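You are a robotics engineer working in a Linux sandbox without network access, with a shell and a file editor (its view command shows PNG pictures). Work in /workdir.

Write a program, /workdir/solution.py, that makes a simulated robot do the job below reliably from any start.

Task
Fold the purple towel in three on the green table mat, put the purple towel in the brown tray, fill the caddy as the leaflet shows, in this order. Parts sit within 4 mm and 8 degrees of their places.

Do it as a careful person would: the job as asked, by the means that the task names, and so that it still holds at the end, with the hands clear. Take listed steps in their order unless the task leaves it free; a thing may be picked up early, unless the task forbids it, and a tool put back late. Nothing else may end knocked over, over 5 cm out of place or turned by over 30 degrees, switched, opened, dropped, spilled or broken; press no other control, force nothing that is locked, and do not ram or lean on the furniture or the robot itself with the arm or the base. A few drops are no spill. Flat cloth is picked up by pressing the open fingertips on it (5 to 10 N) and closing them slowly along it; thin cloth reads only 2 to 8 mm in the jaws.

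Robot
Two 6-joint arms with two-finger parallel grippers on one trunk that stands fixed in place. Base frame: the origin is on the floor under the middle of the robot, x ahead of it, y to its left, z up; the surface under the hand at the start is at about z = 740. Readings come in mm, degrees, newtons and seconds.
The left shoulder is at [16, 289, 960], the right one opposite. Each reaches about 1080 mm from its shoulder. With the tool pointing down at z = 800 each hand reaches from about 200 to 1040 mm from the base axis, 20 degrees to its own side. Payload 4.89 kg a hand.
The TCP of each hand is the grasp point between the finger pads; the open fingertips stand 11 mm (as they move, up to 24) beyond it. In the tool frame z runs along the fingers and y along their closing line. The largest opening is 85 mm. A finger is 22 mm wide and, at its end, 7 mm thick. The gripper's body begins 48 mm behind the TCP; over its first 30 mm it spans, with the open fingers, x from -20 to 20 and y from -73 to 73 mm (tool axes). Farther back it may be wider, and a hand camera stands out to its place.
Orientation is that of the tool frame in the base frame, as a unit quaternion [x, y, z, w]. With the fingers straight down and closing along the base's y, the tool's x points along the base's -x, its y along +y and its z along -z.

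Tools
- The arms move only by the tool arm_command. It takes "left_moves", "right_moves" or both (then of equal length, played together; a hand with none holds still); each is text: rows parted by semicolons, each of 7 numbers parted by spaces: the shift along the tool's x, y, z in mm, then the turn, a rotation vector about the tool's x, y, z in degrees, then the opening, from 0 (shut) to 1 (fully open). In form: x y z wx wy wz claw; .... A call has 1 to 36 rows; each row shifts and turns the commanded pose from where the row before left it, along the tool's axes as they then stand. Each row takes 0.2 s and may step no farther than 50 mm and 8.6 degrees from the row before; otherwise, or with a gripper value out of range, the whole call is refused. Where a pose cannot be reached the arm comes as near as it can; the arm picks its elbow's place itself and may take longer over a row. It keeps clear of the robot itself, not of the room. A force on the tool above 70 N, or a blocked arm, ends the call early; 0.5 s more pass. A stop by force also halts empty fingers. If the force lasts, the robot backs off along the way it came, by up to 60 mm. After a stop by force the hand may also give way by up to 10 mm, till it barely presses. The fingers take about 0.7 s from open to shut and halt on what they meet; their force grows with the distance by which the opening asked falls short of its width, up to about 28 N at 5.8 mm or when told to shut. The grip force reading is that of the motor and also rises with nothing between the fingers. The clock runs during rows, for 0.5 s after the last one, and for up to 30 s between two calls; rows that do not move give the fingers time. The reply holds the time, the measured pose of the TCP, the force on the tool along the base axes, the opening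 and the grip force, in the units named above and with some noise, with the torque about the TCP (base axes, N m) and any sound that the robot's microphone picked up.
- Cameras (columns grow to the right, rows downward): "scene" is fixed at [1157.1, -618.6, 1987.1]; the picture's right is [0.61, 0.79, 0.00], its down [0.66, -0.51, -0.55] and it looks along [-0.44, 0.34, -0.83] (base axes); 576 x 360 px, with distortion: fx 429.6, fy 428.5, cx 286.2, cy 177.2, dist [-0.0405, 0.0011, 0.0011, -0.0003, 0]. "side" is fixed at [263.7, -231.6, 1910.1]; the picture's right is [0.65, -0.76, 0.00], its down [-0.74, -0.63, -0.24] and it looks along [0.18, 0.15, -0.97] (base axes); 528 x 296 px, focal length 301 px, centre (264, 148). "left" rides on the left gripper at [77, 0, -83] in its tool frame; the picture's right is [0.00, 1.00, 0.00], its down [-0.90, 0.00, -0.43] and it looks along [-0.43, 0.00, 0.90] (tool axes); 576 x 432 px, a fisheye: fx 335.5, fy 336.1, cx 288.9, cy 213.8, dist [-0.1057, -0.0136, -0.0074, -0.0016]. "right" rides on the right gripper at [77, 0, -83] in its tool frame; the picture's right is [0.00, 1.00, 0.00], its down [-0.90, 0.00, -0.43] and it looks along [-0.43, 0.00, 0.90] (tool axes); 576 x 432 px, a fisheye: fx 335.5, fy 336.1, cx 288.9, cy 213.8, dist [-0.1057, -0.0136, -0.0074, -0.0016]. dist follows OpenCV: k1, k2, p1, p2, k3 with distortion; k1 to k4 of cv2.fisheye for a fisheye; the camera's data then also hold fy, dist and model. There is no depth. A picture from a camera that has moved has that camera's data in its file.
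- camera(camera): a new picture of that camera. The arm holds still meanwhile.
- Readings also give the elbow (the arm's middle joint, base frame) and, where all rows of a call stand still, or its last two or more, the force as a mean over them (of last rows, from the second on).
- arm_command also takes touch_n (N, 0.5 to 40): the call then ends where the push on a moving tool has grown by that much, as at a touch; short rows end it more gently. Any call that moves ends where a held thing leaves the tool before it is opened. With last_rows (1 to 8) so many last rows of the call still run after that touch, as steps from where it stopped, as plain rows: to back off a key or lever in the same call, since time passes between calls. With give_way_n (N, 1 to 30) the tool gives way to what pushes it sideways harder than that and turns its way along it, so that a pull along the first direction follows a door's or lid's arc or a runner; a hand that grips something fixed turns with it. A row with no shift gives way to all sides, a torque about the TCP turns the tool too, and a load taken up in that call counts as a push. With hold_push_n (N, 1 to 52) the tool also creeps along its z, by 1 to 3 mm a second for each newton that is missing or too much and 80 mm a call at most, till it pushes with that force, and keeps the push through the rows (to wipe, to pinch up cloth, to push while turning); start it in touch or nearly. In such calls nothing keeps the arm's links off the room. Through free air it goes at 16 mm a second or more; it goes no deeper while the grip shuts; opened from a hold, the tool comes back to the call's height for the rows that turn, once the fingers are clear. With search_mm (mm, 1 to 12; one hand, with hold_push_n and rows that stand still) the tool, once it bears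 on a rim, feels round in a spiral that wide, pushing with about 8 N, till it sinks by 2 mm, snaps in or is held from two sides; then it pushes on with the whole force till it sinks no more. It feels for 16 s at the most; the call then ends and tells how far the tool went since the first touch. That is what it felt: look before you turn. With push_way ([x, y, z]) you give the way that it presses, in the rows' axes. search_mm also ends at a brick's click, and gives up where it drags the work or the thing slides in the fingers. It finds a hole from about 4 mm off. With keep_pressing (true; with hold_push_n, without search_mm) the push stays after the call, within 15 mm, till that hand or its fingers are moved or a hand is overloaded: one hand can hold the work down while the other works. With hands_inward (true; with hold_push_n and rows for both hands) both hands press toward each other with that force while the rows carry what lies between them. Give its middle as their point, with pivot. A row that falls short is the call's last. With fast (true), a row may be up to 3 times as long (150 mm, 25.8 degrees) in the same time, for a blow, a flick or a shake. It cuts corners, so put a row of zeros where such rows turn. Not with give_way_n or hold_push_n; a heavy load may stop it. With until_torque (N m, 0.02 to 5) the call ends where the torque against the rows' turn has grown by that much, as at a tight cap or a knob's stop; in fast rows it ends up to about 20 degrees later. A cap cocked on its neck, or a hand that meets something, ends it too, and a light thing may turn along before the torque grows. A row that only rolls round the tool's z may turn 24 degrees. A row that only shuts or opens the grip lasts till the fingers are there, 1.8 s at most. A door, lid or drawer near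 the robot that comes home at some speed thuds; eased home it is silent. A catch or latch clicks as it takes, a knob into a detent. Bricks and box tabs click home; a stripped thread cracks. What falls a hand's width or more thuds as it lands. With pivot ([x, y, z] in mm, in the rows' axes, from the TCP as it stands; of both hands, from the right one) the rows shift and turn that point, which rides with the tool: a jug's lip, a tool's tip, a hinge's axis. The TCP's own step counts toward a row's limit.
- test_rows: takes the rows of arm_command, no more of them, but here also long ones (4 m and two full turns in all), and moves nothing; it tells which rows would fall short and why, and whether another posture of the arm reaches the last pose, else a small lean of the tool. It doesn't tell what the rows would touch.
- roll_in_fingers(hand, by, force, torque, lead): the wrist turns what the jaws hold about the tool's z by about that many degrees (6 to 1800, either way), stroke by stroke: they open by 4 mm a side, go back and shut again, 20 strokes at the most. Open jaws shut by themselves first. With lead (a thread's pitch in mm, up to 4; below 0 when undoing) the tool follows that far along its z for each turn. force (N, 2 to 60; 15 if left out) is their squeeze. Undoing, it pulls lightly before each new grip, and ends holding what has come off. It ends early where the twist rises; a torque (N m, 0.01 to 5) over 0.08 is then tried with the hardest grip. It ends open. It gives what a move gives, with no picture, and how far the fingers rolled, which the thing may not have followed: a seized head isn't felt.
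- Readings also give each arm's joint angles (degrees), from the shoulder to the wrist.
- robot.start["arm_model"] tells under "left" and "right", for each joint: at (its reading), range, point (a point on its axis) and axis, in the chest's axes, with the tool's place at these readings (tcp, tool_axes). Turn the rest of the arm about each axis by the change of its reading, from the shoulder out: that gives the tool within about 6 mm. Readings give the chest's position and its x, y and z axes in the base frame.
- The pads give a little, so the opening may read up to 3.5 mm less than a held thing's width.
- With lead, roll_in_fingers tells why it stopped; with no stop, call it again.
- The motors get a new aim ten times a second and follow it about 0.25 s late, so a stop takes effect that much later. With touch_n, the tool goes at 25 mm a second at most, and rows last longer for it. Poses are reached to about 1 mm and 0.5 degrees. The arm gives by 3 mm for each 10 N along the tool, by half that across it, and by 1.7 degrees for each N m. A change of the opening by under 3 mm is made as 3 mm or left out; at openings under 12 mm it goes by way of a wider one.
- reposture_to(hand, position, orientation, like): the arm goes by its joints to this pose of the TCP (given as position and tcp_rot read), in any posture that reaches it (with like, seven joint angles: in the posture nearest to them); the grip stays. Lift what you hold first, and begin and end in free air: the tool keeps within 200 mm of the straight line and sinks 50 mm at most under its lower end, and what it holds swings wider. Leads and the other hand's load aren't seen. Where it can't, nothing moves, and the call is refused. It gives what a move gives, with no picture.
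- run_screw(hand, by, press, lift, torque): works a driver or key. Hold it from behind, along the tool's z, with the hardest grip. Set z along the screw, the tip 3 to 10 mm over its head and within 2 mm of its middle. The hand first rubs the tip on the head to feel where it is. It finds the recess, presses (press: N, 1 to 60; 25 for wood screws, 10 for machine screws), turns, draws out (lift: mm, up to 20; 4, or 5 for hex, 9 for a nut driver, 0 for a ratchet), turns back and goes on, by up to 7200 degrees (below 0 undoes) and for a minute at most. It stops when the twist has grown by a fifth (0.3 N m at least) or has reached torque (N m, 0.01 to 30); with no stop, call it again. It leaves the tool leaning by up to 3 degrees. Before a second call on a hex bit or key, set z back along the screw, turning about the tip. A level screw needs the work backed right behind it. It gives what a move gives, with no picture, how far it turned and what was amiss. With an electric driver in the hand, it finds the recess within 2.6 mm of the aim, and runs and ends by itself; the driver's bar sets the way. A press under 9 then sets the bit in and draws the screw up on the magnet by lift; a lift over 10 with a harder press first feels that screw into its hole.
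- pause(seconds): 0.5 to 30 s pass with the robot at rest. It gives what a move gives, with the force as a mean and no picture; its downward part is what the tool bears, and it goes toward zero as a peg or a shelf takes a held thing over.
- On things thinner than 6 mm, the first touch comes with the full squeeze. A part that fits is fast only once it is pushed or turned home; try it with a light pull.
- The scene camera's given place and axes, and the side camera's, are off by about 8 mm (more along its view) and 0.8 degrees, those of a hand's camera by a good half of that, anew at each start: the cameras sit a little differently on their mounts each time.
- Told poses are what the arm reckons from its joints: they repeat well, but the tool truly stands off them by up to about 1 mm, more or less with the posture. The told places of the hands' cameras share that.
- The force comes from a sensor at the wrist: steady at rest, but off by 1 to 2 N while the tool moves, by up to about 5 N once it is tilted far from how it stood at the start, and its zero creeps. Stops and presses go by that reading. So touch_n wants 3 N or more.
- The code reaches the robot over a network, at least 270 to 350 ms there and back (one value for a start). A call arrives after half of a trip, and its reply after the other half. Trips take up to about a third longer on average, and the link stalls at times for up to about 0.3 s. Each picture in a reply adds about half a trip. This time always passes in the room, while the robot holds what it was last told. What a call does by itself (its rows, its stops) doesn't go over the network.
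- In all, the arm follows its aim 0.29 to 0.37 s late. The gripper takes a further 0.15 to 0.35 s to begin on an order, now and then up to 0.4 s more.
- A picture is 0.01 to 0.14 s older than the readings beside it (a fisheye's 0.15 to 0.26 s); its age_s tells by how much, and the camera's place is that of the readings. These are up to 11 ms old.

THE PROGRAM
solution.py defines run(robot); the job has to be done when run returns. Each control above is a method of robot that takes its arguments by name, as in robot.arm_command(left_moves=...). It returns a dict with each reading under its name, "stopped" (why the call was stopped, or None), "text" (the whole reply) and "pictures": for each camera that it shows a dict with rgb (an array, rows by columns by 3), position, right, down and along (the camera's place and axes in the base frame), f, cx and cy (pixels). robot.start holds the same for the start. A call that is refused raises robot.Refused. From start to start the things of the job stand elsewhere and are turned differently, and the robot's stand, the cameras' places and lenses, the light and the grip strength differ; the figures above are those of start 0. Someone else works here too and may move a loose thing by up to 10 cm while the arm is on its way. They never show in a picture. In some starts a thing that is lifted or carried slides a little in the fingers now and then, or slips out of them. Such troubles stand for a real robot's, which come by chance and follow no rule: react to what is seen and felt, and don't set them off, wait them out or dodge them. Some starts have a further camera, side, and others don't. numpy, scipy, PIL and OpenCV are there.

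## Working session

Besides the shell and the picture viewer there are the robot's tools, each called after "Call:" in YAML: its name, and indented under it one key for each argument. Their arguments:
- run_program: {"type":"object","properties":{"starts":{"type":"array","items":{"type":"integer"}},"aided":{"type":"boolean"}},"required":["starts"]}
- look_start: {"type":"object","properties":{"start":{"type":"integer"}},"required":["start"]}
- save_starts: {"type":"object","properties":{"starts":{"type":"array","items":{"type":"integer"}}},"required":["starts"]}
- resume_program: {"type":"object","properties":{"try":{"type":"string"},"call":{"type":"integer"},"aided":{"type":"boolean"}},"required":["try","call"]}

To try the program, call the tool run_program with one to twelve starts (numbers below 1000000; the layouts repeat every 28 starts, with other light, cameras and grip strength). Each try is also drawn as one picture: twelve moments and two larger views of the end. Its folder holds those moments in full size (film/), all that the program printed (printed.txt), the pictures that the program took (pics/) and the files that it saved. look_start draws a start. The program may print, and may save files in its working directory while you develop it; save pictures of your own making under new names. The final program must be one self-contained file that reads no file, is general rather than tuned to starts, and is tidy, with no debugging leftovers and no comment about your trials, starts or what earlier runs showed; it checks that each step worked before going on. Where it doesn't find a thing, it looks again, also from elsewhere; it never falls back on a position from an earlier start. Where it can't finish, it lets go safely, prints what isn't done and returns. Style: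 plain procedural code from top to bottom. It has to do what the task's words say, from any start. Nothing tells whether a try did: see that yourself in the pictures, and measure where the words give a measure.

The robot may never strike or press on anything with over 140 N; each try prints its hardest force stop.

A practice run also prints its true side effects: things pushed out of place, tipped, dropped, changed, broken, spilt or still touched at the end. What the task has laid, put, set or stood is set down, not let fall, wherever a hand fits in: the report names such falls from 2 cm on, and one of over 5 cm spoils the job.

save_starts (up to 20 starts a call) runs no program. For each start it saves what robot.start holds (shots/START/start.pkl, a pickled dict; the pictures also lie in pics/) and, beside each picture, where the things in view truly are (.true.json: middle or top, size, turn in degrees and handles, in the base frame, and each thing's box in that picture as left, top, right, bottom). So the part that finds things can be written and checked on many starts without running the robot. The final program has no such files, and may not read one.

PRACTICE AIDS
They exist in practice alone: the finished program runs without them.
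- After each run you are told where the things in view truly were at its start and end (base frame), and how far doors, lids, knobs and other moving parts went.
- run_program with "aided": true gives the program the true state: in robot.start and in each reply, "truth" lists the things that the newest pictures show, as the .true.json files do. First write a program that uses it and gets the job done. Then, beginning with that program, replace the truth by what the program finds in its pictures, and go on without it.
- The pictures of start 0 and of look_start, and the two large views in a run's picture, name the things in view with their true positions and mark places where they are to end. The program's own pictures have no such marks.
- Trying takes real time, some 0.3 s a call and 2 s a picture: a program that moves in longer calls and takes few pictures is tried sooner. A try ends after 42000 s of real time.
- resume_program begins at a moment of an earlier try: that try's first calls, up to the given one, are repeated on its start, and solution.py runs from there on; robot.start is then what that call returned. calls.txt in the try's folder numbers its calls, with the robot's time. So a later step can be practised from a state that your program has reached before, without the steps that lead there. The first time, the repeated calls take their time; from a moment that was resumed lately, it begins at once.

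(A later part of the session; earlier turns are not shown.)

```bash
cd /workdir && cat src/p0_head.py src/p1_motion.py
```

```text
"""Fold the towel in three, lay it in the tray, then fill the soap caddy.

Lengths are in mm and angles in degrees. A pose is a pair (position, rotation matrix) in the base frame.
"""
import itertools

import cv2
import numpy as np
from scipy.optimize import least_squares
from scipy.spatial import ConvexHull, cKDTree
from scipy.spatial.transform import Rotation

HANDS = ("left", "right")
UP = np.array([0.0, 0.0, 1.0])
TABLE = 740.0
CLEAR = TABLE + 135.0  # at this TCP height the empty fingers pass over every part

PARTS = ("drainer", "soap", "green", "blue", "orange")
TITLES = {colour: colour + " bottle" for colour in PARTS[2:]}

state = {}


def require(condition, trouble):
    if not condition:
        raise RuntimeError(trouble)


# ---------------------------------------------------------------- geometry

def unit(v):
    return v / np.linalg.norm(v, axis=-1, keepdims=True).clip(1e-9)


def turn(vector):
    return Rotation.from_rotvec(vector, degrees=True).as_matrix()


def turn_vector(R):
    return Rotation.from_matrix(R).as_rotvec(degrees=True)


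def heading(v):
    return np.degrees(np.arctan2(v[1], v[0]))


def angle_between(a, b):
    return np.degrees(np.arccos(np.clip(a @ b, -1, 1)))


def swing(a, b):
    """The shortest turn that takes direction a to direction b, as a rotation vector."""
    return unit(np.cross(a, b)) * angle_between(a, b)


def at_height(p, z):
    return np.array([p[0], p[1], z])


def down(yaw=0.0, tilt=0.0):
    """Fingers down; a positive tilt swings them away from the camera's side."""
    return turn(yaw * UP) @ turn([0, -tilt, 0]) @ np.diag([-1.0, 1.0, -1.0])


def grid(xs, ys, zs):
    return np.array(list(itertools.product(xs, ys, zs)), float)


def circle(radius, z=0.0, count=36):
    a = np.arange(count) * 2 * np.pi / count
    return np.c_[radius * np.cos(a), radius * np.sin(a), np.full(count, z)]


def placed(pose, points):
    return pose[0] + points @ pose[1].T


def compose(outer, inner):
    return placed(outer, inner[0]), outer[1] @ inner[1]


def inverse(pose):
    return -pose[0] @ pose[1], pose[1].T


# ---------------------------------------------------------------- the arms' shape and reach

UPPER_ARM, FOREARM, WRIST_ASIDE, WRIST, TOOL = 425.0, 392.0, 134.0, 100.0, 242.0
LINK_RADII = np.array([60, 60, 50, 55, 40, 40, 40, 40, 22, 20, 14.0])


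def other(hand):
    return HANDS[hand == "left"]


def tip_reach(opening):
    """How far the fingertips stand beyond the TCP."""
    return np.sqrt(57.15 ** 2 - (opening / 2 - 5.5) ** 2) - 33.15


def gripper_boxes(opening):
    """Boxes (low corner, high corner) round the fingers, knuckles, body and camera, in the tool frame."""
    tip, w = tip_reach(opening), opening / 2
    finger = [((-11, w, tip - 16), (11, w + 8, tip)), ((-11, w, tip - 42), (11, w + 14, tip - 16)),
              ((-19, w, tip - 80), (19, w + 31, tip - 42))]
    mirrored = [((a[0], -b[1], a[2]), (b[0], -a[1], b[2])) for a, b in finger]
    body = [((-20, -45, -80), (20, 45, -48)), ((-20, -70, -115), (20, 70, -66)),
            ((-40, -42, -200), (40, 42, -78)), ((40, -20, -125), (100, 20, -76))]
    return np.array(finger + mirrored + body)


def arm_links(hand, p, R):
    """End points of the arm's links at a tool pose, from the base out; None where it is out of reach."""
    base, side = state["base"][hand], 1 if hand == "right" else -1
    x, y, z = R.T
    joint = p - TOOL * z
    away = np.hypot(*(joint - base)[:2])
    if away < 190:
        return None
    bearing = np.radians(heading(joint - base)) - side * np.arcsin(WRIST_ASIDE / away)
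    out = np.array([np.cos(bearing), np.sin(bearing), 0])
    aside = side * np.array([-out[1], out[0], 0])
    axis = side * unit(np.cross(z, aside))
    wrist = joint - WRIST * axis - WRIST_ASIDE * aside
    span = np.linalg.norm(wrist - base)
    if not 125 < span < UPPER_ARM + FOREARM - 10 or abs(z @ aside) > 0.93 or angle_between(axis, -x) > 166:
        return None
    rise = np.arctan2((wrist - base)[2], (wrist - base) @ out)
    rise += np.arccos((UPPER_ARM ** 2 + span ** 2 - FOREARM ** 2) / (2 * UPPER_ARM * span))
    elbow = base + UPPER_ARM * (out * np.cos(rise) + UP * np.sin(rise))
    return np.array([(base - 200 * UP, base + 20 * UP), (base + 38 * aside, base + 145 * aside),
                     (base + 138 * aside, elbow + 138 * aside), (elbow + 27 * aside, elbow + 147 * aside),
                     (elbow + 7 * aside, wrist + 7 * aside), (wrist - 13 * aside, wrist + 127 * aside),
                     (joint - 110 * axis, joint + 10 * axis), (joint - 20 * z, p - 110 * z),
                     (p - 63 * z - 50 * y, p - 63 * z + 50 * y), (p - 110 * z + 40 * x, p - 88 * z + 80 * x),
                     (p - 45 * y, p + 45 * y)])


def link_gaps(first, second):
    """The gap between every link of one arm and every link of another."""
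    along = np.linspace(0, 1, 15)[:, None, None]
    offset = (first[:, 0] + along * (first[:, 1] - first[:, 0]))[:, :, None] - second[:, 0]
    way = second[:, 1] - second[:, 0]
    share = ((offset * way).sum(-1) / (way * way).sum(-1)).clip(0, 1)
    return np.linalg.norm(offset - share[..., None] * way, axis=-1).min(0) - LINK_RADII[:, None] - LINK_RADII


def arm_room(poses):
    """Spare room of the arms at these poses, to themselves, each other and the table; below 0 is too tight."""
    arms = [arm_links(hand, *pose[:2]) for hand, pose in poses.items()]
    if any(links is None for links in arms):
        return -1000.0
    room = [link_gaps(*arms).min() - 28] if len(arms) == 2 else []
    for links in arms:
        gaps = link_gaps(links, links)
        room += [gaps[5:, :2].min() - 38, gaps[6:, 2].min() - 38, gaps[8:, 4].min() - 30,
                 links[5:7, :, 2].min() - TABLE - 135, links[6:, :, 0].min() - 175]
    return min(room)


# ---------------------------------------------------------------- moving

def measured(hand):
    reply = state["reply"]
    return np.array(reply[hand + "_position"], float), Rotation.from_quat(reply[hand + "_tcp_rot"]).as_matrix()


def width(hand):
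    return state["reply"][hand + "_width"]


def aim(hand):
    return state["aim"][hand]


def to(p=None, R=None, opening=None, rows=1):
    """A waypoint; what is left out stays as it is."""
    return p, R, opening, rows


def settle(hands=HANDS):
    """Let the arms come to rest and take up the commanded poses from the readings."""
    state["reply"] = state["robot"].pause(seconds=0.5)
    for hand in hands:
        p, R = measured(hand)
        push = -R[:, 2] @ np.array(state["reply"][hand + "_wrist_force"])
        state["aim"][hand] = (p + 0.3 * push * R[:, 2] * (push > 2), R, aim(hand)[2])


def interpolate(ways, step):
    """Cut the hands' waypoints into rows that are played together."""
    paths = {hand: [aim(hand)] for hand in ways}
    for leg in zip(*ways.values()):
        count, changes = 1, {}
        for hand, (p, R, opening, rows) in zip(ways, leg):
            p0, R0, opening0 = paths[hand][-1]
            changes[hand] = (np.zeros(3) if p is None else p - p0,
                             np.zeros(3) if R is None else turn_vector(R0.T @ R),
                             0 if opening is None else opening - opening0)
            sizes = np.linalg.norm(changes[hand][0]) / step, np.linalg.norm(changes[hand][1]) / 8.4
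            count = max(count, rows, int(np.ceil(max(sizes))))
        for hand, (shift, twist, spread) in changes.items():
            p0, R0, opening0 = paths[hand][-1]
            paths[hand] += [(p0 + s * shift, R0 @ turn(s * twist), opening0 + s * spread)
                            for s in np.arange(1, count + 1) / count]
    return paths


def row_text(path):
    rows = [(*R0.T @ (p - p0), *turn_vector(R0.T @ R), np.clip(opening / 85, 0, 1))
            for (p0, R0, _), (p, R, opening) in zip(path, path[1:])]
    return ";".join(" ".join(f"{value:.4f}" for value in row) for row in rows)


def move(ways, step=48.0, **options):
    """Take the hands through their waypoints. Returns why they stopped early, or None."""
    paths = interpolate(ways, step)
    for first in range(0, len(next(iter(paths.values()))) - 1, 36):
        pieces = {hand: path[first:first + 37] for hand, path in paths.items()}
        reply = state["robot"].arm_command(**{h + "_moves": row_text(piece) for h, piece in pieces.items()}, **options)
        state["reply"] = reply
        state["aim"].update({hand: piece[-1] for hand, piece in pieces.items()})
        why = reply["stopped"] or ("out of reach" if "out of reach" in reply["text"] else None)
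        log_move(pieces, options, why)  #DEV
        astray = any(np.linalg.norm(measured(hand)[0] - aim(hand)[0]) > 7 for hand in ways)
        if why or astray or "hold_push_n" in options:
            settle(ways)
        if why:
            return why
    return None


def route(hand, goal, floor, bulge):
    """Poses from the hand's place to a goal: up, round the arm's base the way the wrist allows, and down."""
    base, ends = state["base"][hand], []
    for p, R in (aim(hand)[:2], goal[:2]):
        lean, bearing = swing(-UP, R[:, 2]), heading(p - base)
        wrist = heading(p - TOOL * R[:, 2] - base) + (15 if hand == "left" else -15)
        yaw = (heading(turn(-lean) @ -R[:, 0]) - wrist + 180) % 360 - 180 + wrist
        ends.append(np.r_[np.hypot(*(p - base)[:2]), bearing, max(p[2], floor), yaw, lean])
    poses = []
    for s in np.linspace(0, 1, 25):
        away, bearing, z, yaw, *lean = ends[0] + s * (ends[1] - ends[0])
        hump = np.sin(np.pi * s)
        p = base + turn(bearing * UP)[:, 0] * (away + bulge * hump)
        poses.append((at_height(p, z), turn(np.array(lean) * (1 - hump * abs(bulge) / 120)) @ down(yaw)))
    return poses


def thin_out(routes):
    """As few waypoints along the routes as keep each step within one row."""
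    count = 1
    for poses in routes.values():
        pairs = list(zip(poses, poses[1:]))
        far = max(np.linalg.norm(b[0] - a[0]) for a, b in pairs) / 47
        wide = max(np.linalg.norm(turn_vector(a[1].T @ b[1])) for a, b in pairs) / 8.2
        count = max(count, int(np.ceil(max(far, wide) * len(pairs))))
    ways = {hand: [] for hand in routes}
    for hand, poses in routes.items():
        for place in np.arange(count + 1) / count * (len(poses) - 1):
            i = min(int(place), len(poses) - 2)
            (p0, R0), (p1, R1), s = poses[i], poses[i + 1], place - i
            ways[hand].append((p0 + s * (p1 - p0), R0 @ turn(s * turn_vector(R0.T @ R1))))
    return ways


def plan_travel(goals, floor):
    for bulge in (0, 50, -50, 110, -110):
        routes = {hand: route(hand, goal, floor, bulge) for hand, goal in goals.items()}
        steps = [{**state["aim"], **dict(zip(routes, poses))} for poses in zip(*routes.values())]
        least = max(-25, min(0, arm_room(steps[0]), arm_room(steps[-1]))) - 3
        if all(arm_room(poses) >= least for poses in steps[2:]):
            return routes
    return None


def travel(goals, floor=CLEAR):
    """Bring hands through free air to their goals (pose and opening). Returns why not, or None."""
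    planned = plan_travel(goals, floor)
    if planned is None:
        log("NO WAY", {h: (g[0], g[1][:, 2], aim(h)[0]) for h, g in goals.items()})  #DEV
        return "no clear way"
    rises = any(aim(hand)[0][2] < floor - 1 for hand in goals)
    ways = {hand: [to(*poses[0])] * rises + [to(p, R, goals[hand][2]) for p, R in poses[1:]]
            + [to(*goals[hand][:3])] for hand, poses in thin_out(planned).items()}
    return move(ways)


def rest_pose(hand):
    """A pose beside the work, out of the other arm's way."""
    base = state["base"][hand]
    return np.array([base[0] + 380, base[1] * 1.1, TABLE + 260]), down(), 85.0


def make_way(hand):
    """Send the other hand aside, so that this one has the table to itself."""
    goal = rest_pose(other(hand))
    if np.linalg.norm(aim(other(hand))[0] - goal[0]) > 20 and travel({other(hand): goal}):
        require(not travel({h: rest_pose(h) for h in HANDS}), "the arms are in each other's way")
```

```bash
cd /workdir && cat src/p2_camera.py src/p3_fit.py src/p4_models.py
```

```text
# ---------------------------------------------------------------- cameras

def camera_pose(view):
    """The camera's told pose, corrected for its mount by a shift and by a turn about the fingertips."""
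    mount, fingertips = state["mount"].get(view["hand"], np.zeros(6)), np.array([0, 29.0, 118.0])
    told = np.c_[view["right"], view["down"], view["along"]]
    axes = told @ turn(mount[3:])
    return view["position"] + told @ (mount[:3] + fingertips) - axes @ fingertips, axes


def project(view, points):
    position, axes = camera_pose(view)
    x, y, z = np.moveaxis((points - position) @ axes, -1, 0)
    aside, k = np.hypot(x, y).clip(1e-9), view.get("dist", np.zeros(5))
    if view.get("model") == "fisheye":
        a = np.arctan2(aside, z)
        size = a * np.polyval([*k[3::-1], 1], a.clip(0, 1.2) ** 2)
    else:
        a = aside / z.clip(1e-3)
        size = a * np.polyval([k[4], k[1], k[0], 1], a.clip(0, 1.2) ** 2)
    focal = np.array([view["f"], view.get("fy", view["f"])])
    return np.stack([x, y], -1) * (size / aside)[..., None] * focal + (view["cx"], view["cy"])


def read(image, pixels):
    """The image's values between its pixels; not a number outside it."""
    flat = pixels.reshape(-1, 2).astype(np.float32).clip(-9, 9999)
    padded = np.resize(flat, (-(-len(flat) // 500), 500, 2))
    values = cv2.remap(image, padded, None, cv2.INTER_LINEAR, borderValue=(np.nan,) * 4)
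    return values.reshape(-1, *image.shape[2:])[:len(flat)].reshape(pixels.shape[:-1] + image.shape[2:])


def sample(view, layer, points):
    return read(view[layer], project(view, points))


def silhouette(view, points):
    mask = np.zeros(view["rgb"].shape[:2], np.uint8)
    pixels = project(view, points).clip(-2000, 2000).round().astype(np.int32)
    return cv2.fillConvexPoly(mask, cv2.convexHull(pixels), 1) > 0


def ramp(values, none, full):
    return ((values - none) / (full - none)).clip(0, 1)


def colour_layers(rgb):
    """How well each pixel fits each colour. Light and shade change red - blue, but hardly red + blue."""
    logs = np.log(cv2.GaussianBlur(rgb, (0, 0), 0.7) + 8)
    red, blue, level = logs[..., 0] - logs[..., 1], logs[..., 2] - logs[..., 1], logs.max(2)
    magenta, lit = red + blue, ramp(level, 3.3, 3.8)
    neutral = ramp(abs(magenta - 0.02), 0.13, 0.07) * ramp(blue, -0.34, -0.22) * ramp(blue, 0.22, 0.14)
    pink = (ramp(magenta, 0.08, 0.18) * ramp(blue, 0.12, 0.08) * ramp(red - blue, 0.0, 0.06)
            * ramp(blue + 0.35 * red, -0.03, 0.04) * ramp(level, 3.7, 4.1))
    glare = ramp(logs.min(2), 5.33, 5.43) * ramp(blue, -0.04, -0.02) * ramp(red - blue, -0.04, -0.02)
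    return {"purple": ramp(magenta, 0.13, 0.23) * ramp(blue, 0.06, 0.11) * ramp(red, -0.02, 0.06) * lit,
            "pink": np.maximum(pink, glare * ramp(cv2.blur(pink, (21, 21)), 0.02, 0.08)),
            "brown": ramp(magenta, 0.08, 0.18) * ramp(blue, 0.06, 0.0),
            "blue": ramp(blue - red, 0.15, 0.4) * ramp(red, 0.0, -0.1) * ramp(magenta, -0.3, -0.15) * lit,
            "green": ramp(magenta, -0.3, -0.6) * ramp(red, -0.05, -0.18) * lit,
            "orange": ramp(blue + 0.6 * red, -0.22, -0.42) * ramp(red, 0.08, 0.2) * lit,
            "wood": ramp(blue, -0.12, -0.2) * ramp(blue + 0.6 * red, -0.42, -0.3) * ramp(red, 0, 0.06)
            * ramp(magenta, 0.14, 0.06) * lit,
            "mat": ramp(magenta, -0.1, -0.18) * ramp(magenta, -0.55, -0.4) * ramp(red, 0.06, 0.0) * ramp(level, 5.57, 5.54),
            "white": neutral * ramp(level, 4.4, 4.9),
            "grey": neutral * ramp(level, 5.4, 5.1),
            "level": level, "bluish": blue - red, "greenish": -magenta, "yellowish": -blue}


def make_view(picture, hand=None, blank=True):
    """A picture with its colour layers, blanked where the lens or the gripper hides the scene."""
    view = dict(picture, hand=hand, rgb=picture["rgb"].astype(np.float32))
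    rows, columns = np.indices(view["rgb"].shape[:2])
    hidden = np.zeros(rows.shape, bool)
    if hand and blank:
        for box in [*gripper_boxes(width(hand))[:6], np.array([(-20, -22, -70), (20, 22, -48)])]:
            hidden |= silhouette(view, placed(measured(hand), grid(*(box + [[-1], [1]]).T)))
        hidden |= np.hypot(columns - view["cx"], rows - view["cy"]) > 0.88 * view["f"]
    view.update(colour_layers(view["rgb"]))
    for layer in ("rgb", *colour_layers(view["rgb"][:1])):
        view[layer][hidden] = np.nan
    return view
# ---------------------------------------------------------------- fitting a thing's outlines to pictures

def outline(view, pose, corners, solid):
    """Visible points along the outline of a convex piece, and the outward directions in the picture."""
    pixels = project(view, placed(pose, corners))
    hull = cv2.convexHull(pixels.astype(np.float32), returnPoints=False)[:, 0]
    loop = np.r_[hull, hull[0]]
    run = np.r_[0, np.cumsum(np.linalg.norm(np.diff(corners[loop], axis=0), axis=1))]
    steps = np.arange(1.2, run[-1] - 1, 2.5) + np.array([[0], [-1], [1]])
    points, behind, ahead = np.stack([np.interp(steps, run, axis) for axis in corners[loop].T], -1)
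    along = unit(project(view, placed(pose, ahead)) - project(view, placed(pose, behind)))
    nearer = points + 3 * unit(placed(inverse(pose), camera_pose(view)[0]) - points)
    visible = (nearer @ solid[:, :3].T + solid[:, 3]).max(1) > -0.45
    return points[visible], (along[:, ::-1] * (1, -1))[visible]


def find_edges(view, pose, model, reach):
    """For each outline point, the fitting edge in the picture within reach (mm), and how clear it is."""
    found = []
    span = reach * view["f"] / np.linalg.norm(pose[0] - view["position"])
    offsets = np.arange(-int(2 * span) - 8, int(2 * span) + 9) / 2
    for corners, layer, contrast in model["pieces"]:
        points, outward = outline(view, pose, corners, model["solid"])
        pixels = project(view, placed(pose, points))
        lines = pixels[:, None] + offsets[:, None] * outward[:, None]
        rgb, cue = read(view["rgb"], lines), read(view[layer], lines)
        slope = np.linalg.norm(rgb[:, 7:-3] - rgb[:, 3:-7], axis=-1)
        sharp = slope / (rgb[:, 10:] + rgb[:, :-10] + 40).mean(-1)
        fits = ramp((cue[:, :-10] - cue[:, 10:]) / contrast, 0, 1) if contrast else 0.7
        before, here, after = slope[:, :-2], slope[:, 1:-1], slope[:, 2:]
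        clarity = np.nan_to_num((fits * sharp / (sharp + 0.06))[:, 1:-1]) * (here >= before) * (here > after)
        best = np.arange(len(points)), (clarity * np.exp(-0.5 * (offsets[6:-6] / (span + 1)) ** 2)).argmax(1)
        shift = offsets[6:-6] + np.nan_to_num(0.25 * (after - before) / (2 * here - before - after).clip(1e-3))
        found.append(np.c_[points, pixels + shift[best][:, None] * outward, outward, clarity[best],
                           np.isfinite(here[:, here.shape[1] // 2])])
    return np.vstack(found)


def fit(views, model, pose, freedom, reaches=(7, 4, 2, 1.2), tune_mount=False):
    """Refine a pose till the model's outlines lie on the pictures' edges.

    freedom is a 6 x n matrix of the shifts and turns to be expected. With tune_mount the camera's mount is
    corrected too, so that the views agree. Returns the pose and the share of the outline that was found.
    """
    hand, count = views[0]["hand"], freedom.shape[1]
    values = np.zeros(count + 6 * tune_mount)
    first_mount = state["mount"][hand]

    def apply(values):
        if tune_mount:
            state["mount"][hand] = first_mount + values[count:] * (0.1, 0.1, 0.1, 0.15, 0.15, 0.15)
        change = freedom @ values[:count]
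        return pose[0] + change[:3], turn(change[3:]) @ pose[1]

    def misses(values):
        moved = apply(values)
        return np.concatenate([((project(view, placed(moved, e[:, :3])) - e[:, 3:5]) * e[:, 5:7]).sum(1)
                               for view, e in zip(views, edges)])

    for reach in reaches:
        edges = [find_edges(view, apply(values), model, reach) for view in views]
        clarity, seen = np.vstack(edges)[:, 7:].T
        miss = misses(values)
        slopes = np.array([misses(values + 0.01 * step) - miss for step in np.eye(len(values))]).T / 0.01
        change = np.zeros(len(values))
        for scale in np.geomspace(2 * reach, 0.4 + 0.15 * reach, 8):
            weighted = slopes.T * clarity ** 2 / (1 + ((miss + slopes @ change) / scale) ** 2) ** 1.5
            change = -np.linalg.solve(weighted @ slopes + np.eye(len(values)), weighted @ miss + values)
        values = values + change
    found = (abs(misses(values)) < 1.3) & (clarity > 0.25)
    return apply(values), found.sum() / max(seen.sum(), 0.25 * len(seen))
# ---------------------------------------------------------------- what the things look like
# A model has its origin under its middle. Its pieces are convex outlines, each with the layer that is higher
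# inside than outside. A pattern is a resting pose with probes: a layer, the contrast expected between two
# sets of points, and those sets.

LEVEL_POSE = (np.zeros(3), np.eye(3))


def rounded(length, breadth, radius, z):
    arc = circle(radius, z, 16) @ turn(11.25 * UP)
    return arc + np.sign(arc) * (length / 2 - radius, breadth / 2 - radius, 0)


def faces(length, breadth, *heights):
    return grid(*(np.linspace(-size / 2, size / 2, int(size / 6) + 2) for size in (length, breadth)), heights)


def side_probes(layer, contrast, length, breadth, z, inset, outset):
    along, probes = np.linspace(-0.38, 0.38, 7), []
    for sign in (1, -1):
        probes += [(layer, contrast, *(grid([sign * (length / 2 + d)], along * breadth, [z]) for d in (-inset, outset))),
                   (layer, contrast, *(grid(along * length, [sign * (breadth / 2 + d)], [z]) for d in (-inset, outset)))]
    return probes


def make_model(body, pieces, patterns, yaws, proof, round_body=False):
    solid = ConvexHull(np.vstack([piece[0] for piece in pieces])).equations if round_body else np.eye(1, 4, 3)
    return {"body": body, "pieces": pieces, "patterns": patterns, "yaws": yaws, "solid": solid, "proof": proof}


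def bottle_model(colour):
    def tube(*rims):
        return np.vstack([circle(*rim) for rim in rims])

    pieces = [(tube((12, 0), (13, 1), (13, 26)), TINTS[colour], 0.16),
              (tube((13, 46), (13, 55), (9, 61)), TINTS[colour], 0.16), (tube((9, 61), (9, 72)), "level", 0)]
    standing = [(colour, 0.5, circle(10, z, 8), circle(22, z, 8)) for z in (14, 54)]
    standing.append((colour, 0.4, circle(12, 54, 8), circle(3, 71, 4)))
    lying = [(colour, 0.6, grid(band, [-6, 6], [15]), grid(beside, aside, [15])) for band, beside, aside in
             (([-30, -18], [-30, -18], [-19, 19]), ([16], [16], [-19, 19]), ([-18, 16], [0], [-6, 6]),
              ([16], [32], [0]), ([-30], [-44], [0]))]
    body = tube(*[(13, z, 12) for z in range(0, 57, 7)], (9, 64, 12), (9, 72, 12))
    return make_model(body, pieces, [(LEVEL_POSE, standing), ((np.array([-36, 0, 13.0]), turn([0, 90, 0])), lying)],
                      range(0, 360, 15), 0.55, round_body=True)


def caddy_model():
    rings = [(RINGS[colour], TINTS[colour]) for colour in RINGS]
    pieces = [(circle(19) + ring, tint, 0.12) for ring, tint in rings]
    pieces.append((grid([-43, 43], [-53, 3], [13]), "level", 0))
    probes = [(tint, 0.16, circle(17, 0, 12) + ring, circle(22.5, 0, 12) + ring) for ring, tint in rings]
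    body = np.vstack([faces(140, 116, 13), faces(140, 48, 22) + (0, 34, 0)])
    return make_model(body, pieces, [(LEVEL_POSE, probes)], range(0, 360, 4), 0.5)


def drainer_model():
    gaps = np.arange(-2, 3) * 14.4
    pieces = [(grid([x - 2.2, x + 2.2], [-26, 26], [16]), "level", -0.25) for x in gaps]
    pieces.append((grid([-41, 41], [-26, 26], [16]), "level", 0))
    probes = [("level", 0.45, grid([x + side * 7.2], [-21, -8, 8, 21], [16]), grid([x], [-21, -8, 8, 21], [16]))
              for x in gaps for side in (1, -1)]
    return make_model(faces(82, 52, 0, 16), pieces, [(LEVEL_POSE, probes)], range(0, 180, 6), 0.6)


def soap_model():
    shell = np.vstack([rounded(56 - 2 * inset, 36 - 2 * inset, 5 - inset, z)
                       for inset, rise in ((4.5, 0), (1.5, 1.5), (0, 5)) for z in (rise, 19 - rise)])
    probes = side_probes("pink", 0.6, 56, 36, 13, 4, 6)
    return make_model(faces(56, 36, 0, 19), [(shell, "pink", 0.3)], [(LEVEL_POSE, probes)], range(0, 180, 10), 0.55)


def holder_model(colour, length, breadth, height):
    shell = np.vstack([rounded(length, breadth, 16, height), rounded(length - 8, breadth - 8, 16, 0)])
    probes = side_probes(colour, 0.6, length, breadth, height / 2, 8, height / 2)
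    return make_model(faces(length, breadth, height), [(shell, colour, 0.3)], [(LEVEL_POSE, probes)],
                      range(0, 180, 3), 0.4)


def board_model():
    probes = side_probes("yellowish", -0.16, 299, 169, 8, 6, 4)
    return make_model(faces(310, 180, 8), [(rounded(299, 169, 1, 8), "yellowish", -0.1)], [(LEVEL_POSE, probes)],
                      range(0, 180, 2), 0.4)


RECESS = np.array([0.0, -25.5, 8])
RINGS = {"blue": np.array([45.0, 34, 22]), "green": np.array([0.0, 34, 22]), "orange": np.array([-45.0, 34, 22])}
TINTS = {"blue": "bluish", "green": "greenish", "orange": "yellowish"}
MODELS = {"caddy": caddy_model(), "drainer": drainer_model(), "soap": soap_model(),
          **{colour: bottle_model(colour) for colour in RINGS},
          "tray": holder_model("brown", 375, 235, 28), "box": holder_model("mat", 200, 140, 70), "board": board_model()}


# ---------------------------------------------------------------- finding things in pictures

def match(views, probes, yaws, centre, reach):
    """The few places and yaws within reach of a centre where the probes fit the views best."""
    cell = 2.0
    margin = int(max(np.linalg.norm(points[:, :2], axis=1).max() for probe in probes for points in probe[2:]) / cell) + 2
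    xs, ys = (np.arange(-int(r / cell) - margin, int(r / cell) + margin + 1) * cell for r in reach)
    plane = centre + np.dstack([*np.meshgrid(xs, ys, indexing="ij"), np.zeros((len(xs), len(ys)))])
    nx, ny = len(xs) - 2 * margin, len(ys) - 2 * margin
    scores = np.zeros((len(yaws), nx, ny), np.float32)
    for view in views:
        wanted = {(probe[0], points[0, 2]) for probe in probes for points in probe[2:]}
        maps = {(layer, z): sample(view, layer, plane + z * UP) for layer, z in wanted}
        for score, yaw in zip(scores, yaws):
            R, product = turn(yaw * UP), 1
            for layer, contrast, *sets in probes:
                high, low = (sum(maps[layer, points[0, 2]][i:i + nx, j:j + ny]
                                 for i, j, _ in (points @ R.T / cell + margin).round().astype(int)) / len(points)
                             for points in sets)
                product = product * cv2.patchNaNs((high - low) / contrast, 0.16).clip(0.08, 1.3)
            fitness = product ** (1 / len(probes))
            score += 0.3 * fitness + 0.7 * cv2.dilate(fitness, np.ones((3, 3)))
    best, places = scores.max(0), []
    for _ in range(4):
        i, j = np.unravel_index(best.argmax(), best.shape)
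        if best[i, j] > max(0.2 * len(views), 0.6 * scores.max()):
            pose = plane[i + margin, j + margin], turn(yaws[scores[:, i, j].argmax()] * UP)
            places.append((pose, best[i, j] / scores.max()))
        best[max(i - 4, 0):i + 5, max(j - 4, 0):j + 5] = 0
    return places


def detect(views, name, centre, reach, guess=None):
    """The pose of a thing that lies within reach of a centre, or None."""
    model, loose = MODELS[name], name in PARTS + ("caddy",)
    freedom = np.diag([6, 6, 5, 6, 6, 8] if loose else [9, 9, 0.1, 0.1, 0.1, 3])
    starts = [(compose(place, rest), score) for rest, probes in model["patterns"]
              for place, score in match(views, probes, model["yaws"], at_height(centre, TABLE + 6 * loose), reach)]
    fits = [(*fit(views, model, pose, freedom, (14, 7, 4, 2, 1.2)[loose:]), score)
            for pose, score in starts + [(guess, 0.95)] * bool(guess)]
    log("   detect", name, [(round(float(f[1]), 2), round(float(f[2]), 2)) for f in fits])  #DEV
    state["last"] = fits  #DEV
    pose, share, _ = max(fits, key=lambda result: result[1] + 0.3 * result[2], default=(None, 0, 0))
    log_found(name, pose if share > model["proof"] else None)  #DEV
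    return pose if share > model["proof"] else None


def calibrate(hand, picture):
    """Correct the told place of a hand's camera by where it sees its own open fingertips."""
    view, (p, R), half = make_view(picture, hand, blank=False), measured(hand), width(hand) / 2
    profile = [(11, -2), (11, 9.4), (10, 10.4), (-10, 10.4), (-11, 9.4), (-11, -15)]
    pads = [np.array([(x, side * y, z) for x, z in profile for y in (half, half + 6.5)]) for side in (1, -1)]
    model = {"pieces": [(pad, "level", -0.4) for pad in pads], "solid": np.array([[-0.5, 0, 0.86, 6.6]])}
    points, outward = map(np.vstack, zip(*(outline(view, (p, R), pad, model["solid"]) for pad in pads)))
    axes = camera_pose(view)[1]
    shifts = grid(range(-12, 13), range(-12, 13), range(-20, 21, 2)) @ axes.T
    pixels = project(view, placed((p, R), points) + shifts[:, None])
    contrast = read(view["level"], pixels + 3 * outward) - read(view["level"], pixels - 3 * outward)
    shift = shifts[contrast.clip(-0.5, 0.8).mean(1).argmax()]
    (seen, _), share = fit([view], model, (p + shift, R), np.eye(6, 3) * 3, (1.5, 0.8, 0.5))
    if share > state["mount proof"][hand]:
        state["mount proof"][hand] = share
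        state["mount"][hand] = state["mount"][hand] + np.r_[(p - seen) @ axes, 0, 0, 0]
    log("calibrate", hand, share, state["mount"][hand])  #DEV
```

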